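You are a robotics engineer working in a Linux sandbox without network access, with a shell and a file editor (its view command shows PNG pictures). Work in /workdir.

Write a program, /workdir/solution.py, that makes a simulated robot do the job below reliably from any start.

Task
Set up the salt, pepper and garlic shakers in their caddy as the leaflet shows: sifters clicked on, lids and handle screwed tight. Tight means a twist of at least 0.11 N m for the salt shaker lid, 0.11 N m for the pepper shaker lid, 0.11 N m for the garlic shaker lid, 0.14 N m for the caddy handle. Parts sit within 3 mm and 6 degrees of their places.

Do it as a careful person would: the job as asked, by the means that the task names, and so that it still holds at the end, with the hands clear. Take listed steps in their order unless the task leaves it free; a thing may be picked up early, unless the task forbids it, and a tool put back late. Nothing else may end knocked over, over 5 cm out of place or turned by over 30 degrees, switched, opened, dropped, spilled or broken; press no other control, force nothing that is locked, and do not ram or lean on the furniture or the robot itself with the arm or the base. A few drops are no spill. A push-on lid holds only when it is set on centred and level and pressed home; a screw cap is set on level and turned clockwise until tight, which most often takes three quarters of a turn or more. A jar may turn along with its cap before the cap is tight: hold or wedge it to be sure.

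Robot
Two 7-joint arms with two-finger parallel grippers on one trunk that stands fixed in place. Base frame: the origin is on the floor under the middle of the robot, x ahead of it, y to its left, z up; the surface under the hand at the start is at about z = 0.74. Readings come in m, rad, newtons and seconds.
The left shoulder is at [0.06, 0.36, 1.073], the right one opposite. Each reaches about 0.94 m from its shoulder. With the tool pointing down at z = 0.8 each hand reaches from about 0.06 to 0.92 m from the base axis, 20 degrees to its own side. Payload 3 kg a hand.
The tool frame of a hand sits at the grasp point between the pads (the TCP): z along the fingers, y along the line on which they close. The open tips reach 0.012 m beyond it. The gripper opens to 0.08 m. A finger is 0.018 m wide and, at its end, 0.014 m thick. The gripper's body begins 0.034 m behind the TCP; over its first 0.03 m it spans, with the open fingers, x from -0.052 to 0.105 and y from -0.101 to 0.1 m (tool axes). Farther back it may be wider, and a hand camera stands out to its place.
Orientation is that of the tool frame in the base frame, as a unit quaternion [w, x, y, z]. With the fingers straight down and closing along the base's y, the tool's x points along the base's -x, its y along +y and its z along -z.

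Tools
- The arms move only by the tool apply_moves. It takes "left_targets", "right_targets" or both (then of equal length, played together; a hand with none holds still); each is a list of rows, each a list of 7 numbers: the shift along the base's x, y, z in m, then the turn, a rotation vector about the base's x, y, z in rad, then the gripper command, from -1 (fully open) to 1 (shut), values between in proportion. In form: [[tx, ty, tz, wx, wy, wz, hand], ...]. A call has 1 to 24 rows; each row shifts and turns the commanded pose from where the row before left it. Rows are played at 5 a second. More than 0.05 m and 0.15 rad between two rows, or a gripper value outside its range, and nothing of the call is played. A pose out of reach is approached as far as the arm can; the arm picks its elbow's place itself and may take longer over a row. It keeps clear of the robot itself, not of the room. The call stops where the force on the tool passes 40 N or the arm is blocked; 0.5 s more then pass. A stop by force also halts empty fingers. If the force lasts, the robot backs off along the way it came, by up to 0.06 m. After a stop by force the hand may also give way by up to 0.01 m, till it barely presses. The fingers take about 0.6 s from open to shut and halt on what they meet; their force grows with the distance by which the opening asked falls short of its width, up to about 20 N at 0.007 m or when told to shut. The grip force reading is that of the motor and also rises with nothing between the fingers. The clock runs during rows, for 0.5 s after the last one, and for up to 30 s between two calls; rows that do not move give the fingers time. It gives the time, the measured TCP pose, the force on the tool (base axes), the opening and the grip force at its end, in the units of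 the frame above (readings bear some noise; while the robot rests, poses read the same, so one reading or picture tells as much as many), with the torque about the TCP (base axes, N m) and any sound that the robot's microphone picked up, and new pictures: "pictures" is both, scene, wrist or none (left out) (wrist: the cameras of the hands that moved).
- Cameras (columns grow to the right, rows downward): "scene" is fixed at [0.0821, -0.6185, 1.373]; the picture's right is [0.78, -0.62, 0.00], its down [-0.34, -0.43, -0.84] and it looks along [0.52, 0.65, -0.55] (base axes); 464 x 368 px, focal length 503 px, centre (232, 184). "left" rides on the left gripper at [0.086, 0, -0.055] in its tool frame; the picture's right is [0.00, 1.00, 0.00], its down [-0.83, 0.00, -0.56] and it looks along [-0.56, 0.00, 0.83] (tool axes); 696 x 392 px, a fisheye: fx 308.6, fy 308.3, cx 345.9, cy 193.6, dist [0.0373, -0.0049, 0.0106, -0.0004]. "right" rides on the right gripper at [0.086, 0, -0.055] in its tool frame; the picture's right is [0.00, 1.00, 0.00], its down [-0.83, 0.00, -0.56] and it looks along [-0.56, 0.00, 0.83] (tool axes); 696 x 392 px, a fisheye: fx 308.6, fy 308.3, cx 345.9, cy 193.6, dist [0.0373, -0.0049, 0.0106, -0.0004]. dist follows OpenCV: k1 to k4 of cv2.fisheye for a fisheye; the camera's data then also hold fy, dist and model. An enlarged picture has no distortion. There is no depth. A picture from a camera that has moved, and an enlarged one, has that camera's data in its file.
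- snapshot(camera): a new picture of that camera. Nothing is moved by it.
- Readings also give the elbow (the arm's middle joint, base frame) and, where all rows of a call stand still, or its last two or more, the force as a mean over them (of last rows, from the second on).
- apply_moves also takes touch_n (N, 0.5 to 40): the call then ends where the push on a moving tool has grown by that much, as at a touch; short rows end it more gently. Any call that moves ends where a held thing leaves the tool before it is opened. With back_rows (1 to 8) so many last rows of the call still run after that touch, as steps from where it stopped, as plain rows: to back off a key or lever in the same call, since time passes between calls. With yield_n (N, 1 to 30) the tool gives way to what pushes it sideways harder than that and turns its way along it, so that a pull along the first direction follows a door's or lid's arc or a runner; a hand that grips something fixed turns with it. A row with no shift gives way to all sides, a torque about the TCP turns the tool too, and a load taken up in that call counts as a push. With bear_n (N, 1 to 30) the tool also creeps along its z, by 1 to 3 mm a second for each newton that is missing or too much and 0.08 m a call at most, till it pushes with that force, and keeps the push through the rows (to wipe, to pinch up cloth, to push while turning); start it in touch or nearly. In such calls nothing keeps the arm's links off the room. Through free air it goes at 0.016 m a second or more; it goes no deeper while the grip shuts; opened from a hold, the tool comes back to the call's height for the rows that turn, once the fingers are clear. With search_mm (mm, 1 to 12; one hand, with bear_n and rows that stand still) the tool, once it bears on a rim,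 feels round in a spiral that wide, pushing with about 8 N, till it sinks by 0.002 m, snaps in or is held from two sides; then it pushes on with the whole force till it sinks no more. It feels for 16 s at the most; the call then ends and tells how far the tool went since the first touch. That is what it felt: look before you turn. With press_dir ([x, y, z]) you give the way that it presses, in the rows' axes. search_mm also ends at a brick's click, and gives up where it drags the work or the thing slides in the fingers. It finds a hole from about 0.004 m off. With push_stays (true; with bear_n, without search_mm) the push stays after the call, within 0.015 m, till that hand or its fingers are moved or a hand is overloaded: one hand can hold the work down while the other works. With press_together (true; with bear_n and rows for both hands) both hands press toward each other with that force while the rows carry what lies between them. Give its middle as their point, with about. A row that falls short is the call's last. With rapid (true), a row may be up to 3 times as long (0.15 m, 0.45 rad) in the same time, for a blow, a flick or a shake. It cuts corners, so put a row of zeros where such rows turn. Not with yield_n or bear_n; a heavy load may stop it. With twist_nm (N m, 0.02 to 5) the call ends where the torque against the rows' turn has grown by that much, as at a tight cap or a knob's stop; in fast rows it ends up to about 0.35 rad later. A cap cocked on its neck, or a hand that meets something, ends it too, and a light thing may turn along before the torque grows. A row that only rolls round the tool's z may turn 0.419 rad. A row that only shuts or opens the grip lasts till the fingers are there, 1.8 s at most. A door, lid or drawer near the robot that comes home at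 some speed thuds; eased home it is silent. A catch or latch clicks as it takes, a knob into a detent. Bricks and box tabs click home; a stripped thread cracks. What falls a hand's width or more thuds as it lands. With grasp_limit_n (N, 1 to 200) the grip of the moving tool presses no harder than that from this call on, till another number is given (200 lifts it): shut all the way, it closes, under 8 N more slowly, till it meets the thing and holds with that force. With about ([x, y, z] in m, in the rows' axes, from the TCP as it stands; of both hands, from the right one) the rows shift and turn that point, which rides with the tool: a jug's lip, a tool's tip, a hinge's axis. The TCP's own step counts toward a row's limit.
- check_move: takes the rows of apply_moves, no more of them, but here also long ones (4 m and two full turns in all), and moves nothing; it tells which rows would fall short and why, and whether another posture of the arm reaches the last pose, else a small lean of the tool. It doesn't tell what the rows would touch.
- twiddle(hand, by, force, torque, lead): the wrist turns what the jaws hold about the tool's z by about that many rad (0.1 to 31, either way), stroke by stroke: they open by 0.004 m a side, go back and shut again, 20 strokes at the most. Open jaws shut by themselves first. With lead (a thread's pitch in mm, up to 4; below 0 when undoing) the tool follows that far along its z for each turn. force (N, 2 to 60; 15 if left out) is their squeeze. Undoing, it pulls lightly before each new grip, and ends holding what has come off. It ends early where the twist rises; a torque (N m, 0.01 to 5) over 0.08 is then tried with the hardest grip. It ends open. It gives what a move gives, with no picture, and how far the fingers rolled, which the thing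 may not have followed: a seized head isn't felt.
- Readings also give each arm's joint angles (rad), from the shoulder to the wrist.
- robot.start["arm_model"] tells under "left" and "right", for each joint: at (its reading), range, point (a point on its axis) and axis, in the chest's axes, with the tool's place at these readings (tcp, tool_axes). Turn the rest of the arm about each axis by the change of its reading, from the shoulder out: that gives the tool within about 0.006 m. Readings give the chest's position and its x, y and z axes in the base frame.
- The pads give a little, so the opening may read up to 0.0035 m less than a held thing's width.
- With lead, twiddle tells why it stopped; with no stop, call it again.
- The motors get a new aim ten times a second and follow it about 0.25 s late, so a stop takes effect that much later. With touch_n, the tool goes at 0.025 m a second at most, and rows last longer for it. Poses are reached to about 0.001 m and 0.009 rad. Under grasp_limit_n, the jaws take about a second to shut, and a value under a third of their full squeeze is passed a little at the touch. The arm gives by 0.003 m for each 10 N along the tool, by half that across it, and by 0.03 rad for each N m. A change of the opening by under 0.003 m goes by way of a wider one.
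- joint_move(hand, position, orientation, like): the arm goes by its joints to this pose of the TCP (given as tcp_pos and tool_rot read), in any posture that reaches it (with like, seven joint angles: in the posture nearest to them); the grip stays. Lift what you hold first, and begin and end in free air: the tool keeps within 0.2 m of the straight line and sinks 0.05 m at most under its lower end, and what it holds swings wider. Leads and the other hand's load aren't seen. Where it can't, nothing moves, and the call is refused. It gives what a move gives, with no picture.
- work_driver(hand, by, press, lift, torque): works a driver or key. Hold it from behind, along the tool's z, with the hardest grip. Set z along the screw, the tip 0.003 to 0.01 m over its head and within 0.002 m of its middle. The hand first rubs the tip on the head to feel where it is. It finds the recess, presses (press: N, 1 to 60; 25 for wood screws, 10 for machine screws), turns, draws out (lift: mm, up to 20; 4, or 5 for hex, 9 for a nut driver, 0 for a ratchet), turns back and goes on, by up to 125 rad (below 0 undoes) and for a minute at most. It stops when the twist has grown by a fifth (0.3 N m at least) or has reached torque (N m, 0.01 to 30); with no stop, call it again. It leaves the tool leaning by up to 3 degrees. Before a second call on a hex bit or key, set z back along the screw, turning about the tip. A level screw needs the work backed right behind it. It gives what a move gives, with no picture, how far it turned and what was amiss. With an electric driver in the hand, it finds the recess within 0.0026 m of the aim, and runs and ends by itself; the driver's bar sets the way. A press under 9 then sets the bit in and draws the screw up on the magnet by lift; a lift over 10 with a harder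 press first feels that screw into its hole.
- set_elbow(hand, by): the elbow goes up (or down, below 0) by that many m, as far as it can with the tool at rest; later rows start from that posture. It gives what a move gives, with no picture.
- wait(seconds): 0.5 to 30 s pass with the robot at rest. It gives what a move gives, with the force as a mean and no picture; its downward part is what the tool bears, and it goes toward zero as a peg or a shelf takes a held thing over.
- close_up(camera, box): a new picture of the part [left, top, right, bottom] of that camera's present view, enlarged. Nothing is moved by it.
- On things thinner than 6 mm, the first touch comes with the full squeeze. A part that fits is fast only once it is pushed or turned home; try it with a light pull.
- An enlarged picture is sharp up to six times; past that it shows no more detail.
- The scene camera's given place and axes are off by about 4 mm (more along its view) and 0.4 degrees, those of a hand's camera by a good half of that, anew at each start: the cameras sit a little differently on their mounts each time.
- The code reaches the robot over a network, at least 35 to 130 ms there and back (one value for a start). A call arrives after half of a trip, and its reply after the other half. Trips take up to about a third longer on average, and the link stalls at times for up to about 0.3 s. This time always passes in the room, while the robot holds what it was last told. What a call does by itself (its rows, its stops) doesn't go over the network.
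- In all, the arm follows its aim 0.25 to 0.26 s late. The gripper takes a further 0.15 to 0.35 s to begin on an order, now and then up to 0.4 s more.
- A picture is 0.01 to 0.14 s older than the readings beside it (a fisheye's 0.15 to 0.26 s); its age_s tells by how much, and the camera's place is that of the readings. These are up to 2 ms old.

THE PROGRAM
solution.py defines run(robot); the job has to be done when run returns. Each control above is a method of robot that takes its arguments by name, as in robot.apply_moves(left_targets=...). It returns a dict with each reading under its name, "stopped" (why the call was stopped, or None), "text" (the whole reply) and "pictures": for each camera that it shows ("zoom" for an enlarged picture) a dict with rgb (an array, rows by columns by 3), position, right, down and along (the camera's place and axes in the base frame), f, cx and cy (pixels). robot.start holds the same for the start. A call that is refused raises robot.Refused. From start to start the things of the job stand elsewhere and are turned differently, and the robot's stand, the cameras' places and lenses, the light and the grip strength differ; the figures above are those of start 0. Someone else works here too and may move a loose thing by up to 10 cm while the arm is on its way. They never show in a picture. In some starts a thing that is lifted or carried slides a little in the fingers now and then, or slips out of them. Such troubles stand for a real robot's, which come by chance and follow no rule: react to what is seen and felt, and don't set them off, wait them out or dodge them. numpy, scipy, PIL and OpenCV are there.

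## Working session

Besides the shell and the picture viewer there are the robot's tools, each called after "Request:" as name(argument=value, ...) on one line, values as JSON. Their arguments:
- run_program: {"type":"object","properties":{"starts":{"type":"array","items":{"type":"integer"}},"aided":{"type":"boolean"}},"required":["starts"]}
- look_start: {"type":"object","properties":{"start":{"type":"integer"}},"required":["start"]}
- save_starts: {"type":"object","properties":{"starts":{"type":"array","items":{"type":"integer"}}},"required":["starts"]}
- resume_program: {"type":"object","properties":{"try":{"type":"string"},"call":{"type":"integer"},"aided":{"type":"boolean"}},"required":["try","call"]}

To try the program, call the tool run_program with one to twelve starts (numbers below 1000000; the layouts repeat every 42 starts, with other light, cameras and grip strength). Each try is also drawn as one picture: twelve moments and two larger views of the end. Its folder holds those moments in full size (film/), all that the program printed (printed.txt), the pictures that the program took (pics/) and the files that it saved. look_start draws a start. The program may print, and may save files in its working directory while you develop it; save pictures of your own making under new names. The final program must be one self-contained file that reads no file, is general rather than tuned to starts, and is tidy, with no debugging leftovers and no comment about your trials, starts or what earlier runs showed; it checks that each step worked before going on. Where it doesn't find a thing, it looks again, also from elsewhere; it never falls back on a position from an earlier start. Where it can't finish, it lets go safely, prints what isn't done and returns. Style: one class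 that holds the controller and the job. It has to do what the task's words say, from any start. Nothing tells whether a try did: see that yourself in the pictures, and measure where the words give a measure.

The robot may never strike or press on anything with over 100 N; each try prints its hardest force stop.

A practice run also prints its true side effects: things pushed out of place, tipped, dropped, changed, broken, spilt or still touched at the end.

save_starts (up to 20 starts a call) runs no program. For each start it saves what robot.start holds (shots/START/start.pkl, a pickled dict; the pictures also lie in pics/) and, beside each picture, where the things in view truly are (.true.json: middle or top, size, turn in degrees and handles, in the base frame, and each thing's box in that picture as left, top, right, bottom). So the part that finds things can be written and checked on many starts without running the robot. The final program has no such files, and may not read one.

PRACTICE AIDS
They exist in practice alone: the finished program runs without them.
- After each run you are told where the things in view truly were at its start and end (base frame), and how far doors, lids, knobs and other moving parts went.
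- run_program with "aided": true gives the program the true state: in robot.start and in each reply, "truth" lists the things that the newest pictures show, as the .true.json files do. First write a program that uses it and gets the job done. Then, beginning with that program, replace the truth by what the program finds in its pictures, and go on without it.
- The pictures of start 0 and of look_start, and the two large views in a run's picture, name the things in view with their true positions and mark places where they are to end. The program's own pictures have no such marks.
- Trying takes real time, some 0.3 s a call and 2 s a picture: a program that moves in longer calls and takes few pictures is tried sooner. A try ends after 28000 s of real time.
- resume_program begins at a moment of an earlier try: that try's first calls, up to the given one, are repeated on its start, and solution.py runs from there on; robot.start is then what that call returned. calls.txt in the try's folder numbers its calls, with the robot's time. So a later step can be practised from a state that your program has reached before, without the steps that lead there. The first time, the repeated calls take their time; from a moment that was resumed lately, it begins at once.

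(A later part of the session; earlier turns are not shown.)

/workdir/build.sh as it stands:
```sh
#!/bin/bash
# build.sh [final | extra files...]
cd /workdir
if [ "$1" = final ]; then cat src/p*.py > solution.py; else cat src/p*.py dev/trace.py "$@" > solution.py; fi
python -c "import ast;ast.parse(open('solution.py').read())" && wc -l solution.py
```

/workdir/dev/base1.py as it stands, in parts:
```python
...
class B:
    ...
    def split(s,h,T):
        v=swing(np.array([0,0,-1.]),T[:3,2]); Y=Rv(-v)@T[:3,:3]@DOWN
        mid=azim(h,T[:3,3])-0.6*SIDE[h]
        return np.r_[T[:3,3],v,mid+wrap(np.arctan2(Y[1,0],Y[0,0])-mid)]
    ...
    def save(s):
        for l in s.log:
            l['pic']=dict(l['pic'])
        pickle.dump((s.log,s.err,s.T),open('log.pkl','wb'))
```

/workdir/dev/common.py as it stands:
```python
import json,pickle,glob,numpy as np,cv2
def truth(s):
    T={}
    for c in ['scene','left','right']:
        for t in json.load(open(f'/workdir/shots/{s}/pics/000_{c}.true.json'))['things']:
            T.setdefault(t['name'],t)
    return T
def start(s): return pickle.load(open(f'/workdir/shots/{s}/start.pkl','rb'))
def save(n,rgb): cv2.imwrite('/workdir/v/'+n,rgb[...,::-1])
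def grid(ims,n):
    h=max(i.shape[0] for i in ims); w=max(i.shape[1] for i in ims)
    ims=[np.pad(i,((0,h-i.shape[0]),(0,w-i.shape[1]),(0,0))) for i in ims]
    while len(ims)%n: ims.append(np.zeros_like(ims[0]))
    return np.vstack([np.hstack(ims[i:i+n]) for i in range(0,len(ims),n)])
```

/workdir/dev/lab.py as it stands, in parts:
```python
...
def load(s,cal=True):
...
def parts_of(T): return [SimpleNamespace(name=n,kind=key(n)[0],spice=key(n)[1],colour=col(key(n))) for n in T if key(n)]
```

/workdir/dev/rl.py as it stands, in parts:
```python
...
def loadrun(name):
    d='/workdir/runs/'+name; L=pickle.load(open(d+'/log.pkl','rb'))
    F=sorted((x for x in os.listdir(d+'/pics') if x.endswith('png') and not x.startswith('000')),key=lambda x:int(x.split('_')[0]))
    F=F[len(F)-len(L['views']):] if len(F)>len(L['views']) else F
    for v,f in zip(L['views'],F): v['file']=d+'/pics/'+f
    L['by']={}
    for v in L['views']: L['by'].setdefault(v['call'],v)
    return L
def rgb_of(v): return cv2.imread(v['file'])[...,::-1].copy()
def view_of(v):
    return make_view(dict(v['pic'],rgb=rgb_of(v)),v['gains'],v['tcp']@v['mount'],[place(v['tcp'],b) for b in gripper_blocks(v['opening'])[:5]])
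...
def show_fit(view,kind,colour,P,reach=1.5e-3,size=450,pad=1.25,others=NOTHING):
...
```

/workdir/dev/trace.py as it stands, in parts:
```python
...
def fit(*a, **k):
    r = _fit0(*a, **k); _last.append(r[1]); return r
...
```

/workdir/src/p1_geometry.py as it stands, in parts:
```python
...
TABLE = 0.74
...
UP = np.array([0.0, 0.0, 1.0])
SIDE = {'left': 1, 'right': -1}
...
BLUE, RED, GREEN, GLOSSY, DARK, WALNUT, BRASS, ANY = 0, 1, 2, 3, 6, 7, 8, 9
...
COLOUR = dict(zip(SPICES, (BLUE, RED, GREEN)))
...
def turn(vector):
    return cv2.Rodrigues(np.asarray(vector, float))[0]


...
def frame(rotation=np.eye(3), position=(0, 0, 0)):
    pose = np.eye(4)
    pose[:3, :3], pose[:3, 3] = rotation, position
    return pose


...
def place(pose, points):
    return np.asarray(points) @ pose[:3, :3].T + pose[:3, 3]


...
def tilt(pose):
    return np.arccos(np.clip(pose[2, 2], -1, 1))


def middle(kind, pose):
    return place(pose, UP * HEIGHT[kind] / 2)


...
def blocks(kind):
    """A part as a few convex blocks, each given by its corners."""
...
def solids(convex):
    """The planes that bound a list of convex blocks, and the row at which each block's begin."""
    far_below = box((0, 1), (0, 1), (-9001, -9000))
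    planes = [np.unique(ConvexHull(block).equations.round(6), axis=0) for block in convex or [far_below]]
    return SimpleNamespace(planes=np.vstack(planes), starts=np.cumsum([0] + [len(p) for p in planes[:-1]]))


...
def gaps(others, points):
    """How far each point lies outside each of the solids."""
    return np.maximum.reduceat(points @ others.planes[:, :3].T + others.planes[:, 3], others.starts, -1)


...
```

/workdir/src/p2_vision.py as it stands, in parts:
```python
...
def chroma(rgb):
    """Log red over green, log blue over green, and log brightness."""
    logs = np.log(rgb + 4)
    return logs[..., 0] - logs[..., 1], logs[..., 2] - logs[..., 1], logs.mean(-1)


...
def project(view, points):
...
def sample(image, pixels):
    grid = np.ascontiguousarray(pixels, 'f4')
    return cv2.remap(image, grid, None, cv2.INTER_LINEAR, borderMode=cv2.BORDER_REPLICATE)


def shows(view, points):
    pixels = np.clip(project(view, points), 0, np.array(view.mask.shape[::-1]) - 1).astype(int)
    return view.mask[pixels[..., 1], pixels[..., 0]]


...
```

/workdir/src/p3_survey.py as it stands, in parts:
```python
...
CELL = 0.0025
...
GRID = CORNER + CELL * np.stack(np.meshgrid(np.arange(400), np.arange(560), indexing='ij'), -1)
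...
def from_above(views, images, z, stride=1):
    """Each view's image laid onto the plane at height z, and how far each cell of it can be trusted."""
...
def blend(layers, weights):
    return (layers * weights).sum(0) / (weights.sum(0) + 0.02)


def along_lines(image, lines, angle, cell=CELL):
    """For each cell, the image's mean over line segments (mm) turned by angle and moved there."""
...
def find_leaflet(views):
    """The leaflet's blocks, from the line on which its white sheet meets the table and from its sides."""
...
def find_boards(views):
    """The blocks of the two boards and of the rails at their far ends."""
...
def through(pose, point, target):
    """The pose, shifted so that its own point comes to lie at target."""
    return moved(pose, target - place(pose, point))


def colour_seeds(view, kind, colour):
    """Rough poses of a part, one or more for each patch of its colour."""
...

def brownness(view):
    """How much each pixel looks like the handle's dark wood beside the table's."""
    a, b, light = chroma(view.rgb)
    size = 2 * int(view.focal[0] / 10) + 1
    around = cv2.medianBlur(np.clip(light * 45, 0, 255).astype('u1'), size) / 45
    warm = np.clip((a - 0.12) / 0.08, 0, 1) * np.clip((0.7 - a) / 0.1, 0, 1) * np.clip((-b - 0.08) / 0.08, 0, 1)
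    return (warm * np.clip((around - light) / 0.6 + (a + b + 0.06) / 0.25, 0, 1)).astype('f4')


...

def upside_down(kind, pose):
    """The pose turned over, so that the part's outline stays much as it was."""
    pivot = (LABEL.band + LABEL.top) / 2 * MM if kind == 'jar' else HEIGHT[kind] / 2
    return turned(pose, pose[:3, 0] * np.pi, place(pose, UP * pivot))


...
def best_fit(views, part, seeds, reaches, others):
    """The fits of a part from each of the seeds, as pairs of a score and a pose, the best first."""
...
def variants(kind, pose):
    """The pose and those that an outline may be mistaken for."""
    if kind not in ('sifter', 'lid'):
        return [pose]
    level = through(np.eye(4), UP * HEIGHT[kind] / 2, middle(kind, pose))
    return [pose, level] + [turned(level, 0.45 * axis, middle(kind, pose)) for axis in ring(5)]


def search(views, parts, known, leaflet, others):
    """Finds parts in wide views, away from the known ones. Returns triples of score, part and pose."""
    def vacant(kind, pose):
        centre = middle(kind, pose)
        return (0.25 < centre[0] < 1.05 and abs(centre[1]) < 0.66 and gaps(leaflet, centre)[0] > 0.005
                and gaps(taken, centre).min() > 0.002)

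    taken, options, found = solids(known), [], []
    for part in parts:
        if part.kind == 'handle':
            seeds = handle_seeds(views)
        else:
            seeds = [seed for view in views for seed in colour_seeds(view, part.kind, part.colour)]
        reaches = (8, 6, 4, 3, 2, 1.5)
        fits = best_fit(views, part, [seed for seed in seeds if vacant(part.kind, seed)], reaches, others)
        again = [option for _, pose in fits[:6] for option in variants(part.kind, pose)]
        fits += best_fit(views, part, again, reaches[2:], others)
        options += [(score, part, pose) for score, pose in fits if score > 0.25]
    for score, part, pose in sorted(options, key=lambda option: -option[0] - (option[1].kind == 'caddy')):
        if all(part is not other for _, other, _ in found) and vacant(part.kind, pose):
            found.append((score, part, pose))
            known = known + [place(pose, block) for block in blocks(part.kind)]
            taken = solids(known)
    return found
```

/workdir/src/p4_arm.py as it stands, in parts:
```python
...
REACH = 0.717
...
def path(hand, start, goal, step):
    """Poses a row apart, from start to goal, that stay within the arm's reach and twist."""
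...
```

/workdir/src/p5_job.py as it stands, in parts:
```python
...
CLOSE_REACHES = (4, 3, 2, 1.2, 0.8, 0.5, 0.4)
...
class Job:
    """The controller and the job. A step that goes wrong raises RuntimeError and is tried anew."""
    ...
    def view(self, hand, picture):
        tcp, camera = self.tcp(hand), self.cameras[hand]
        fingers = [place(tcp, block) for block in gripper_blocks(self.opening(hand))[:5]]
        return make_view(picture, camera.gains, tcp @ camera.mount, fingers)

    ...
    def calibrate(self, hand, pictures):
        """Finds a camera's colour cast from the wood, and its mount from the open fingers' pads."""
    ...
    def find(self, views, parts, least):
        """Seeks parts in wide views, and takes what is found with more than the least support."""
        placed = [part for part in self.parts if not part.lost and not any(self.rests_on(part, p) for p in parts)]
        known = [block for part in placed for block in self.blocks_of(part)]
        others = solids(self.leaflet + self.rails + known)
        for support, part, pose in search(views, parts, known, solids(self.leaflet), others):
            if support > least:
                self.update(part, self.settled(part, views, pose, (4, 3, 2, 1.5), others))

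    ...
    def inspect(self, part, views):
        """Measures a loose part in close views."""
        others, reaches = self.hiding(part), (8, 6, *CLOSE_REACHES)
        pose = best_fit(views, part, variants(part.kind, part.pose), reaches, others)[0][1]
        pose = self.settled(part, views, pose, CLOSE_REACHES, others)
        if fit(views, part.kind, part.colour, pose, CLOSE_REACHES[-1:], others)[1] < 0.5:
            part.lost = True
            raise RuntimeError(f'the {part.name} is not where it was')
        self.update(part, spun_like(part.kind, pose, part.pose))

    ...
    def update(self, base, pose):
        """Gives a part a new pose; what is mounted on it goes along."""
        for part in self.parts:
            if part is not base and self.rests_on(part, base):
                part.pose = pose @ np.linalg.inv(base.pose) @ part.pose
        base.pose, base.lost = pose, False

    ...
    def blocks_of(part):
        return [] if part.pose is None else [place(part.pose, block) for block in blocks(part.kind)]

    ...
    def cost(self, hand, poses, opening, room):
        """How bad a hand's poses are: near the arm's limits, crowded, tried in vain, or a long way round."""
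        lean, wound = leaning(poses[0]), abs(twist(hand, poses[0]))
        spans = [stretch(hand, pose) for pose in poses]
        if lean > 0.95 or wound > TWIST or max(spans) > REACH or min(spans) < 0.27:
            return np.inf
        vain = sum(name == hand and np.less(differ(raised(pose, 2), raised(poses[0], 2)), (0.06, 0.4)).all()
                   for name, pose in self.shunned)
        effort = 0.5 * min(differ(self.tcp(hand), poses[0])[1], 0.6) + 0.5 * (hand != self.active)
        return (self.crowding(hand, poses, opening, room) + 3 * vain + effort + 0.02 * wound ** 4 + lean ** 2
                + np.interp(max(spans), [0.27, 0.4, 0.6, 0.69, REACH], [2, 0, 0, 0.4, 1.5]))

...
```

View /workdir/v/a.png

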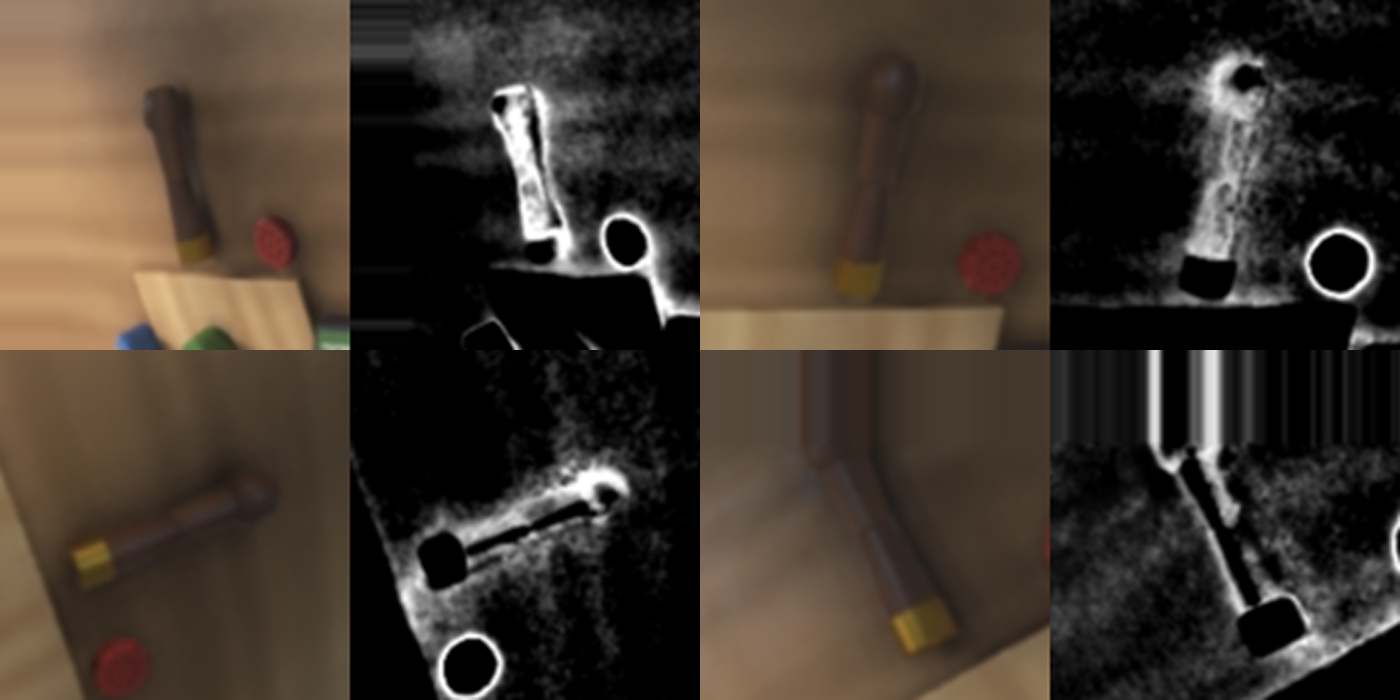

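```bash
cd /workdir && cat dev/lab.py && cat > dev/t43.py <<'E'
from rl import *
L=loadrun(sys.argv[1]); V=[view_of(v) for v in L['views'][:6]]
T={}
for v in L['views'][:12]: T.update(v['truth'])
t=T['caddy handle']; c=np.array(t['centre'])
ims=[]
for yaw in (t['yaw'],t['yaw']+180):
    P=through(frame(turn(UP*np.radians(yaw))@turn([0,np.pi/2,0])),UP*.0615,c)
    Q,q=fit(V,'handle',DARK,P,(8,6,4,3,2,1.5)); print(yaw,q,(middle('handle',Q)-c)*1e3,[round(fit([v],'handle',DARK,Q,(2,1.5))[1],2) for v in V])
    if q>.2:
      for v in V:
        if shows(v,c):
            ims.append(show_fit(v,'handle',DARK,Q,size=340))
            a,b,l=chroma(sample(v.rgb,project(v,place(Q,UP*np.array([[.004],[.009],[.014],[.03],[.06],[.11]]))+UP*.006)[None])[0]); print(a.round(2),b.round(2),l.round(2))
save('a.png',grid(ims,4))
E
OMP_NUM_THREADS=1 python dev/t43.py 015_start67
```

```text
from common import *
import time
np.set_printoptions(precision=4,suppress=True,linewidth=200)
for f in sorted(glob.glob('/workdir/src/p[123]*.py')): exec(compile(open(f).read(),f,'exec'))
S=[0,2,10,11,16,19,23,25,30,34,35,41]
def key(n):
    if n=='iron caddy': return ('caddy',None)
    if n=='caddy handle': return ('handle',None)
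    w=n.split()
    if w[0] in SPICES: return ({'shaker':'jar'}.get(w[-1],w[-1]),w[0])
def col(k): return COLOUR.get(k[1],DARK)
def caddy_truth(T): t=T['iron caddy']; return frame(turn(UP*np.radians(t['yaw'])),[*t['centre'][:2],TABLE])
def load(s,cal=True):
    log,err,T=pickle.load(open(f'/workdir/runs/008_start{s}/log.pkl','rb'))
    M={}
    for h in SIDE:
        P=[l['pic'] for l in log if l['hand']==h and l['tag']=='survey']; g=white_balance(P)
        V=[make_view(p,g,MOUNT) for p in P]
        X,q=fit(V,'pads',None,np.eye(4),(5,4,3,2,1,.7,.5,.5),spread=[.002]*3+[.002]*3)
        M[h]=(np.linalg.inv(X)@MOUNT,q,X)
        for l in log:
            if l['hand']==h: l['view']=make_view(l['pic'],g,l['tool']@M[h][0],[place(l['tool'],b) for b in gripper_blocks(l['opening'])[:5]])
    return log,T,M
def overlay(view,kind,colour,pose,im=None,c=(255,255,0),k=1):
    im=np.clip(view.rgb,0,255).astype('u1') if im is None else im
    if im.shape[0]!=view.rgb.shape[0]*k: im=cv2.resize(im,None,fx=k,fy=k,interpolation=cv2.INTER_CUBIC)
    e=outline(kind,colour,view,pose)
    for u in project(view,place(pose,e[:,:3])): cv2.circle(im,tuple(int(x) for x in np.round(((u+.5)*k-.5)*16)),16,c,-1,cv2.LINE_AA,4)
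    return im
def show_fit(view,kind,colour,P,reach=1.5e-3,size=450,pad=1.25,others=NOTHING):
    im=np.clip(255*(np.clip(view.rgb,0,255)/255)**.8,0,255).astype('u1')
    u=project(view,place(P,np.vstack(blocks(kind)))); c=(u.min(0)+u.max(0))/2; r=(u.max(0)-u.min(0)).max()/2*pad; k=size/2/r
    im=cv2.warpAffine(im,np.float32([[k,0,size/2-k*c[0]],[0,k,size/2-k*c[1]]]),(size,size),flags=cv2.INTER_CUBIC)
    pts,N,o,cl,px,ins=find_edges(view,others,P,outline(kind,colour,view,P),reach)
    pt=lambda X: tuple(int(x) for x in np.round(((project(view,X)-c)*k+size/2)*16))
    for p,n,d,w in zip(pts,N,o,cl):
        cv2.circle(im,pt(p),20,(255,255,0) if w>.5 else (255,0,255),-1,cv2.LINE_AA,4)
        if w>.5: cv2.line(im,pt(p),pt(p+n*d*3),(0,0,0),1,cv2.LINE_AA,4)
    return im

def parts_of(T): return [SimpleNamespace(name=n,kind=key(n)[0],spice=key(n)[1],colour=col(key(n))) for n in T if key(n)]
-95.0 0.021980127513596688 [-2.0485  4.3492 -2.7214] [np.float64(0.03), 0.0, 0.0, np.float64(0.04), 0.0, 0.0]
85.0 0.020994583257190044 [-2.2395  4.923  -3.7675] [np.float64(0.05), 0.0, 0.0, np.float64(0.04), 0.0, 0.0]Traceback (most recent call last):
  File "/workdir/dev/t43.py", line 15, in <module>
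    save('a.png',grid(ims,4))
                 ~~~~^^^^^^^
  File "/workdir/dev/common.py", line 11, in grid
    h=max(i.shape[0] for i in ims); w=max(i.shape[1] for i in ims)
ValueError: max() iterable argument is empty
```

View /workdir/v/a.png

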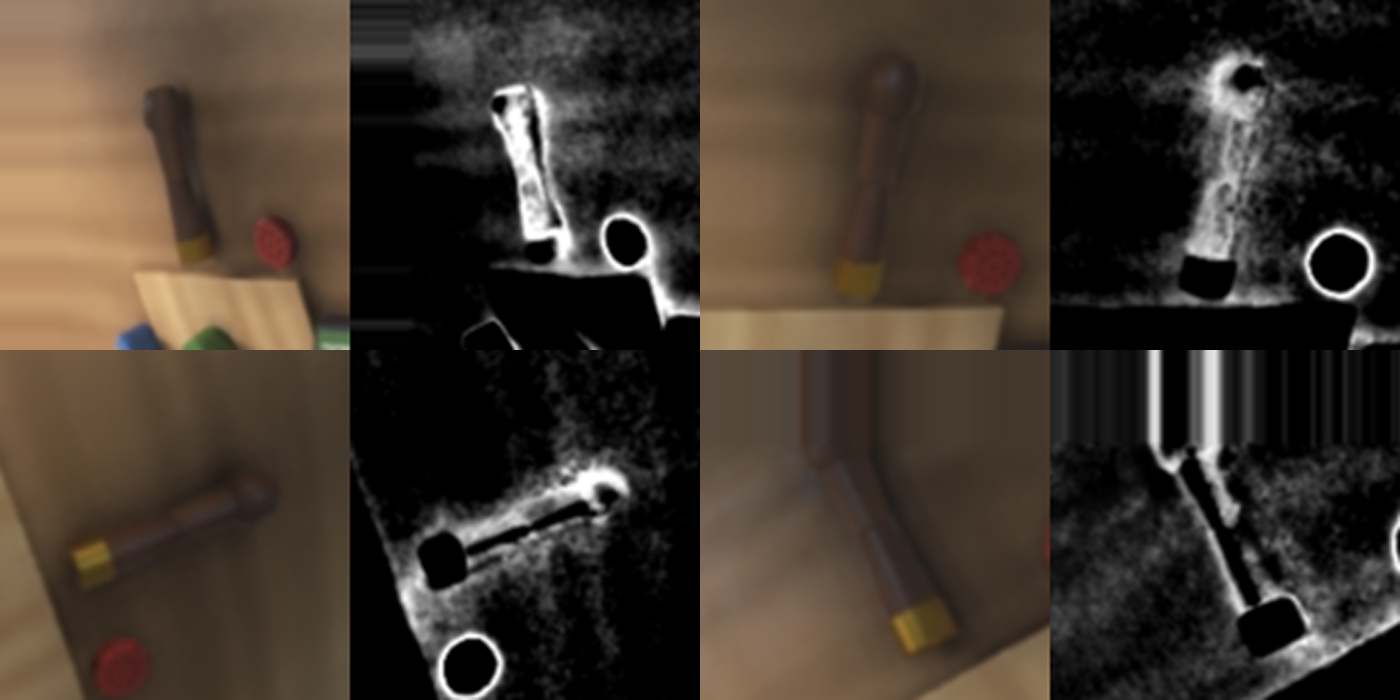

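```bash
cd /workdir && cat > dev/t43.py <<'E'
from rl import *
L=loadrun(sys.argv[1]); V=[view_of(v) for v in L['views'][:6]]
T={}
for v in L['views'][:12]: T.update(v['truth'])
t=T['caddy handle']; c=np.array(t['centre'])
ims=[]
F=[fit(V,'handle',DARK,through(frame(turn(UP*np.radians(yaw))@turn([0,np.pi/2,0])),UP*.0615,c),(8,6,4,3,2,1.5)) for yaw in range(0,360,10)]
print(' '.join('%.2f'%f[1] for f in F))
Q,q=max(F,key=lambda f:f[1]); print(q,(middle('handle',Q)-c)*1e3,Q[:3,2],[float(round(fit([v],'handle',DARK,Q,(2,1.5))[1],2)) for v in V])
for v in V:
    if shows(v,c):
        ims.append(show_fit(v,'handle',DARK,Q,size=340))
        a,b,l=chroma(sample(v.rgb,project(v,place(Q,UP*np.array([[.004],[.009],[.014],[.03],[.06],[.11]]))+UP*.006)[None])[0]); print(a.round(2),b.round(2),l.round(2))
save('a.png',grid(ims,4))
E
OMP_NUM_THREADS=1 python dev/t43.py 015_start67
```

```text
0.25 0.27 0.13 0.11 0.10 0.04 0.05 0.03 0.03 0.02 0.02 0.03 0.04 0.10 0.23 0.57 0.57 0.58 0.57 0.58 0.30 0.14 0.12 0.14 0.14 0.02 0.02 0.02 0.02 0.03 0.04 0.09 0.15 0.15 0.21 0.26
0.5779248629755321 [ 0.2488 -0.3526 -0.3256] [-0.9972  0.0734  0.0117] [0.61, 0.55, 0.56, 0.48, 0.0, 0.59]
[0.27 0.28 0.26 0.26 0.29 0.21] [-0.77 -0.77 -0.58 -0.15 -0.19 -0.12] [4.26 4.25 4.26 4.07 4.05 4.03]
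[0.25 0.24 0.25 0.25 0.28 0.15] [-0.81 -0.81 -0.56 -0.16 -0.15 -0.02] [4.13 4.11 4.08 3.94 3.9  4.05]
[0.17 0.17 0.16 0.21 0.23 0.15] [-0.68 -0.74 -0.74 -0.07 -0.07 -0.05] [4.32 4.37 4.38 3.99 3.8  3.96]
[0.2  0.2  0.2  0.17 0.18 0.15] [-0.76 -0.74 -0.76 -0.04 -0.07 -0.04] [4.13 4.18 4.21 4.   3.92 3.94]
```

View /workdir/v/a.png

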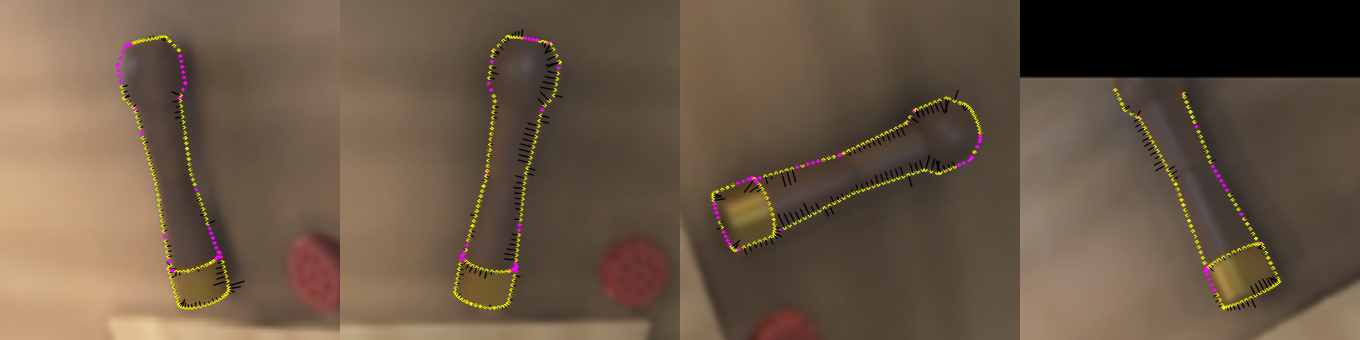

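```bash
cd /workdir && python - <<'E'
p='src/p3_survey.py'; s=open(p).read()
old=s[s.index("def brownness"):s.index("def upside_down")]
new='''def handle_colours(view):
    """How much each pixel looks like the handle's dark wood beside the table's, and like its ferrule."""
    a, b, light = chroma(view.rgb)
    size = 2 * int(view.focal[0] / 10) + 1
    around = cv2.medianBlur(np.clip(light * 45, 0, 255).astype('u1'), size) / 45
    warm = np.interp(a, [0.08, 0.16, 0.6, 0.7], [0, 1, 1, 0]) * np.interp(-b, [0, 0.1], [0, 1])
    brown = warm * np.clip((around - light) / 0.6 + (a + b + 0.06) / 0.25, 0, 1)
    brass = np.interp(-b, [0.42, 0.65], [0, 1]) * np.interp(a, [0, 0.1, 0.3, 0.4], [0, 1, 1, 0])
    return brown.astype('f4'), brass.astype('f4')


def peaks(scores, count):
    """The layer and the place of each of the highest peaks in a stack of coarse maps."""
    for _ in range(count):
        k, i, j = np.unravel_index(scores.argmax(), scores.shape)
        if scores[k, i, j] > 0.03:
            yield k, np.array([*GRID[2 * i, 2 * j], TABLE + 0.002])
        scores[:, max(i - 5, 0):i + 6, max(j - 5, 0):j + 6] = 0


def handle_seeds(views, vacant):
    """Rough poses of the handle, from brown columns, brown bars and brass spots where the table is vacant."""
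    brown, brass = zip(*map(handle_colours, views))
    free = vacant(np.insert(GRID[::2, ::2], 2, TABLE + 0.012, axis=2))

    def ridges(images, z):
        level = blend(*from_above(views, images, TABLE + z, 2))
        return free * (level - cv2.blur(level, (11, 11)))

    def lying(angle, height, spot):
        return through(frame(turn(UP * angle) @ turn([0, np.pi / 2, 0])), UP * height, spot + UP * 0.013)

    levels = [ridges(brown, z) for z in np.arange(0.018, 0.12, 0.02)]
    angles = np.arange(12) * np.pi / 12
    bars = np.array([along_lines(levels[0], [((-50, 0), (50, 0))], angle, 2 * CELL) for angle in angles])
    seeds = [frame(position=spot) for _, spot in peaks(np.mean(levels, 0)[None], 4)]
    for k, spot in peaks(bars, 3):
        seeds += [lying(angles[k] + flip, height, spot) for flip in (0, np.pi) for height in (0.048, 0.06, 0.072)]
    for _, spot in peaks(cv2.blur(ridges(brass, 0.016), (3, 3))[None], 2):
        seeds += [frame(position=spot), *(lying(2 * angle, 0.009, spot) for angle in angles)]
    return seeds


'''
s=s.replace(old,new)
old=s[s.index("    def vacant(kind, pose):"):s.index("            found.append((score, part, pose))")]
new='''    def vacant(points):
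        on_table = (np.abs(points[..., :2] - [0.65, 0]) < [0.4, 0.66]).all(-1)
        return on_table & (gaps(taken, points).min(-1) > 0.002)

    taken, options, found = solids(known), [], []
    for part in parts:
        if part.kind == 'handle':
            seeds = handle_seeds(views, vacant)
        else:
            seeds = [seed for view in views for seed in colour_seeds(view, part.kind, part.colour)]
        reaches = (8, 6, 4, 3, 2, 1.5)
        fits = best_fit(views, part, [seed for seed in seeds if vacant(middle(part.kind, seed))], reaches, others)
        again = [option for _, pose in fits[:6] for option in variants(part.kind, pose)]
        fits += best_fit(views, part, again, reaches[2:], others)
        options += [(score, part, pose) for score, pose in fits if score > 0.25]
    for score, part, pose in sorted(options, key=lambda option: -option[0] - (option[1].kind == 'caddy')):
        if all(part is not other for _, other, _ in found) and vacant(middle(part.kind, pose)):
'''
s=s.replace(old,new).replace("def search(views, parts, known, leaflet, others):","def search(views, parts, known, others):").replace("Finds parts in wide views, away from the known ones.","Finds parts in wide views, away from the known blocks.")
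open(p,'w').write(s)
p='src/p5_job.py'; s=open(p).read()
old=s[s.index("        known = [block for part in placed"):s.index("            if support > least:")]
new='''        known = [block for part in placed for block in self.blocks_of(part)]
        others = solids(self.leaflet + self.rails + known)
        for support, part, pose in search(views, parts, known + self.leaflet, others):
'''
open(p,'w').write(s.replace(old,new))
E
grep -n "wedge" src/p3_survey.py
cat > dev/t44.py <<'E'
# survey regression over recorded runs: t44.py <glob> [kinds]
from rl import *
import lab
def surveys(pat):
    for d in sorted(glob.glob('/workdir/runs/'+pat)):
        n=os.path.basename(d)
        if n.startswith('008'):
            log,T,M=lab.load(int(n[9:])); yield n,[l['view'] for l in log if l['tag']=='survey'],T; continue
        if not os.path.exists(d+'/log.pkl'): continue
        L=loadrun(n)
        if len(L['views'])<6 or 'dist' not in L['views'][5]['pic'] or L['views'][0]['call']>30: continue
        T=dict(L['views'][5]['truth'])
        if not T: T=truth(int(n.split('start')[1])%42)
        J=Job(SimpleNamespace(start={})); V=[]
        for h in SIDE: J.calibrate(h,[dict(v['pic'],rgb=rgb_of(v)) for v in L['views'][:6] if v['hand']==h])
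        yield n,[view_of(dict(v,mount=J.cameras[v['hand']].mount)) for v in L['views'][:6]],T
if __name__=='__main__':
  for n,V,T in surveys(sys.argv[1]):
    leaf=find_leaflet(V); slabs,rails=find_boards(V); O=solids(leaf+rails)
    t1=time.time(); P=[p for p in lab.parts_of(T) if not sys.argv[2:] or p.kind in sys.argv[2:]]
    F=search(V,P,leaf,O)
    out=''
    for sc,p,q in F:
        t=T[p.name]; e=np.linalg.norm(middle(p.kind,q)-t['centre'])*1e3; dt=np.degrees(tilt(q))-t['tilt']
        if e>3.5 or abs(dt)>7 or sc<.4: out+=f" | {p.name} t{t['tilt']} s{sc:.2f} e{e:.1f} dt{dt:.0f}"
    print(n,'%.1fs'%(time.time()-t1),f'{len(F)}/{len(P)}','min %.2f'%min([f[0] for f in F]+[9]),out)
E
OMP_NUM_THREADS=1 python dev/t44.py '0[01][8935]_*' handle
```

```text
62:    wedge = [(x, y, z) for x, z in ((-2, 0), (133, 266), (200, 266), (200, 0)) for y in (-211, 211)]
63:    return [place(pose, np.array(wedge) * MM)]
008_start0 2.7s 1/1 min 0.74 
008_start10 2.6s 1/1 min 0.72  | caddy handle t89 s0.72 e3.8 dt-0
008_start11 2.5s 1/1 min 0.64 
008_start16 3.3s 1/1 min 0.60 
008_start19 2.5s 1/1 min 0.53 
008_start2 2.7s 1/1 min 0.59 
008_start23 2.3s 1/1 min 0.54 
008_start25 2.7s 1/1 min 0.62 
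008_start30 2.3s 1/1 min 0.60 
008_start34 2.4s 1/1 min 0.64 
008_start35 2.9s 1/1 min 0.58 
008_start41 2.1s 1/1 min 0.58 
009_start0 2.2s 1/1 min 0.65 
009_start13 2.1s 1/1 min 0.61 
009_start24 2.4s 1/1 min 0.52 
013_start10 2.1s 1/1 min 0.68 
013_start11 2.3s 1/1 min 0.74 
013_start34 2.5s 1/1 min 0.57 
013_start35 2.7s 1/1 min 0.54 
015_start53 3.1s 1/1 min 0.79 
015_start58 3.3s 1/1 min 0.69 
015_start67 2.3s 1/1 min 0.58 
015_start76 2.5s 1/1 min 0.62 
015_start77 2.9s 1/1 min 0.53 
015_start83 2.9s 1/1 min 0.77 
```

```bash
cd /workdir && grep -n "def handle_colours\|def peaks\|def handle_seeds\|def search" src/p3_survey.py && grep -n "seeds = \[frame(position=MOUNT\|search(views" src/p5_job.py && ./build.sh && grep -n "not where it was" -B12 runs/015_start53/log.txt | cut -c1-190 | head -30; grep -n "no room" -B14 runs/015_start76/log.txt | cut -c1-200 | head -40
```

```text
158:def handle_colours(view):
169:def peaks(scores, count):
178:def handle_seeds(views, vacant):
255:def search(views, parts, known, others):
186:        seeds = [frame(position=MOUNT[:3, :3] @ shift) for shift in box((-4, 0, 4), (-4, 0, 4), (-6, 0, 6))]
214:        for support, part, pose in search(views, parts, known + self.leaflet, others):
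1690 solution.py
6-      salt sifter  at(628.6 -199.8 752.2) t2.1 ERR(0.6 0.2 -1.8) tt0 ty-170.0
7-      pepper sifter  at(582.0 -89.0 751.7) t28.4 ERR(1.0 0.0 -1.3) tt30 ty-18.0
8-      garlic sifter  at(563.7 -223.1 745.5) t0.0 ERR(-0.3 -1.1 0.5) tt0 ty17.0
9-      salt shaker lid  at(809.0 -19.0 752.5) t2.1 ERR(1.0 -0.0 -0.5) tt0 ty115.0
10-      pepper shaker lid  at(927.2 -184.3 750.8) t1.5 ERR(2.2 -0.3 -2.2) tt0 ty-56.0
11-      garlic shaker lid  at(646.5 -107.4 761.1) t2.0 ERR(0.5 0.6 -0.9) tt0 ty-92.0
12-      caddy handle  at(716.6 -54.2 808.6) t0.1 ERR(0.6 -0.2 -1.4) tt0 ty-127.0 s0.90 26.8s
13-#9 [11] advance ======== salt shaker
14-  #9 plan salt shaker c3.6 left seat_goals h65.0 lam7 lean8 tw0.42 st0.701  
15-#9 [11] approach salt shaker
16-  #13 inspect at(827.8 101.6 786.0) t0.0 ERR(0.8 -0.4 0.0) tt0 ty141.0 s0.76 
17-  #13 plan salt shaker c2.2 left seat_goals h65.0 lam7 lean8 tw0.40 st0.701  
18:!! #15 [46] inspect: the salt shaker is not where it was best 0.43
115-   #117 [214] apply_m right p[0.4405, 0.0197, 0.7625] F[-0.4, -1.5, 0.1] M[0.01, -0.03, -0.04] w0.0336 
116-   #118 [216] apply_m right p[0.4397, 0.0206, 0.7566] F[0.6, 0.0, 0.3] M[-0.03, -0.01, 0.01] w0.0336 stopped in row 2 (right hand): touch
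117-  #118 lower True off(-0.1 0.6 -1.1)  
118-  #119 set_grip 0.0558  
119-#120 [219] advance ======== garlic sifter
120-  #120 plan garlic sifter c7.6 right seat_goals h16.4 lam15 lean15 tw0.51 st0.447  4.8s
121-#120 [219] approach garlic sifter
122-  #123 inspect at(439.4 20.7 745.5) t0.0 ERR(0.4 -0.3 0.5) tt0 ty64.0 s0.79 
123-  #123 plan garlic sifter c6.1 right seat_goals h16.4 lam15 lean15 tw0.51 st0.447  3.4s
124-  #125 inspect at(439.3 20.8 745.1) t0.5 ERR(0.3 -0.2 0.1) tt0 ty64.0 s0.84 
125-   #126 [237] apply_m right p[0.441, 0.0183, 0.7639] F[-0.7, -0.1, 0.1] M[-0.03, -0.02, 0.03] w0.0434 
126-   #127 [238] apply_m right p[0.4397, 0.0213, 0.756] F[0.5, 0.3, -0.4] M[0.02, 0.0, 0.01] w0.0434 
127-  #127 reach_for off(0.5 0.4 -0.0)  
128-  #128 set_grip 0.0342  
129:!! #129 [241] put: there is no room to put the garlic sifter down best 0.00
```

```bash
cd /workdir && cat > dev/t45.py <<'E'
from rl import *
ims=[]
for run,name,calls in [('015_start53','salt shaker',(13,15)),('015_start77',None,(89,))]:
    L=loadrun(run)
    if name is None:
        print(os.popen(f"grep -B8 '^!! #89' runs/{run}/log.txt | cut -c1-150").read()); continue
    V=[view_of(L['by'][c]) for c in calls]; P=L['by'][calls[-1]]['parts'][name]; col=COLOUR[name.split()[0]]
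    for vs in ([V[0]],[V[1]],V):
        Q,q=fit(vs,'jar',col,P,(8,6,*CLOSE_REACHES)); print(round(q,2),(middle('jar',Q)-middle('jar',P))*1e3,np.degrees(tilt(Q)))
        ims+=[show_fit(v,'jar',col,Q,size=350) for v in vs]
    print([L['by'][c]['truth'][name]['centre'] for c in calls],[L['by'][c]['pic'].get('age_s') for c in calls])
save('a.png',grid(ims,4))
E
OMP_NUM_THREADS=1 python dev/t45.py
```

```text
0.76 [-0.0402  0.0943  0.2329] 0.15954018398629907
0.06 [ 0.4838 -5.1349 -1.655 ] 9.058067738223517
0.43 [-0.0181  0.075   0.1707] 0.16814933763726017
[[0.827, 0.102, 0.786], [0.747, 0.122, 0.786]] [0.207, 0.209]
   #81 [145] apply_m left p[0.5196, 0.2413, 0.7634] F[0.2, 0.0, -0.3] M[-0.03, 0.05, 0.0] w0.0457 stopped in row 2 (left hand): touch
  #81 lower True off(-0.3 -0.5 -0.3)  
  #82 set_grip 0.0669  
#83 [148] advance ======== salt shaker
  #83 plan salt shaker c6.7 left standing_goals h65.0 lam38 lean53 tw1.95 st0.415  
#83 [148] approach salt shaker
  #87 inspect at(519.8 259.0 761.7) t88.9 ERR(-0.2 0.0 -1.3) tt90 ty-90.0 s0.78 
  #87 plan salt shaker c6.4 left standing_goals h65.0 lam38 lean51 tw1.96 st0.412  
!! #89 [158] inspect: the salt shaker is not where it was best 0.45
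```

View /workdir/v/a.png

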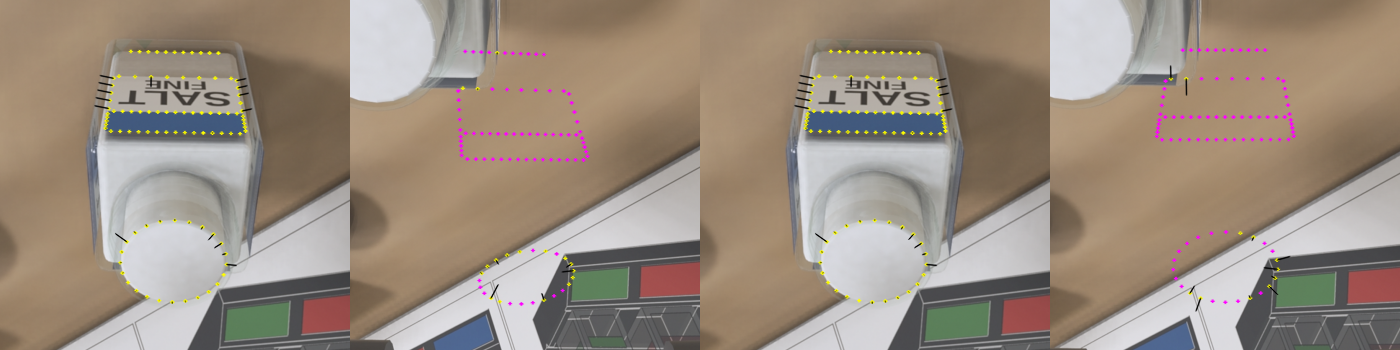

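```bash
cd /workdir && python - <<'E'
p='src/p5_job.py'; s=open(p).read()
s=s.replace('''"""Measures a loose part in close views."""''','''"""Measures a loose part in close views, the last of which has to show it there."""''')
s=s.replace("if fit(views, part.kind, part.colour, pose, CLOSE_REACHES[-1:], others)[1] < 0.5:","if fit(views[-1:], part.kind, part.colour, pose, (0.8, 0.5, 0.4), others)[1] < 0.42:")
s=s.replace("np.interp(max(spans), [0.27, 0.4, 0.6, 0.69, REACH], [2, 0, 0, 0.4, 1.5]))","np.interp(max(spans), [0.27, 0.4, 0.6, 0.69, REACH - 0.004, REACH], [2, 0, 0, 0.4, 1.3, 4]))")
open(p,'w').write(s)
E
./build.sh && cp -r src /tmp/src_016
```

```text
1690 solution.py
```

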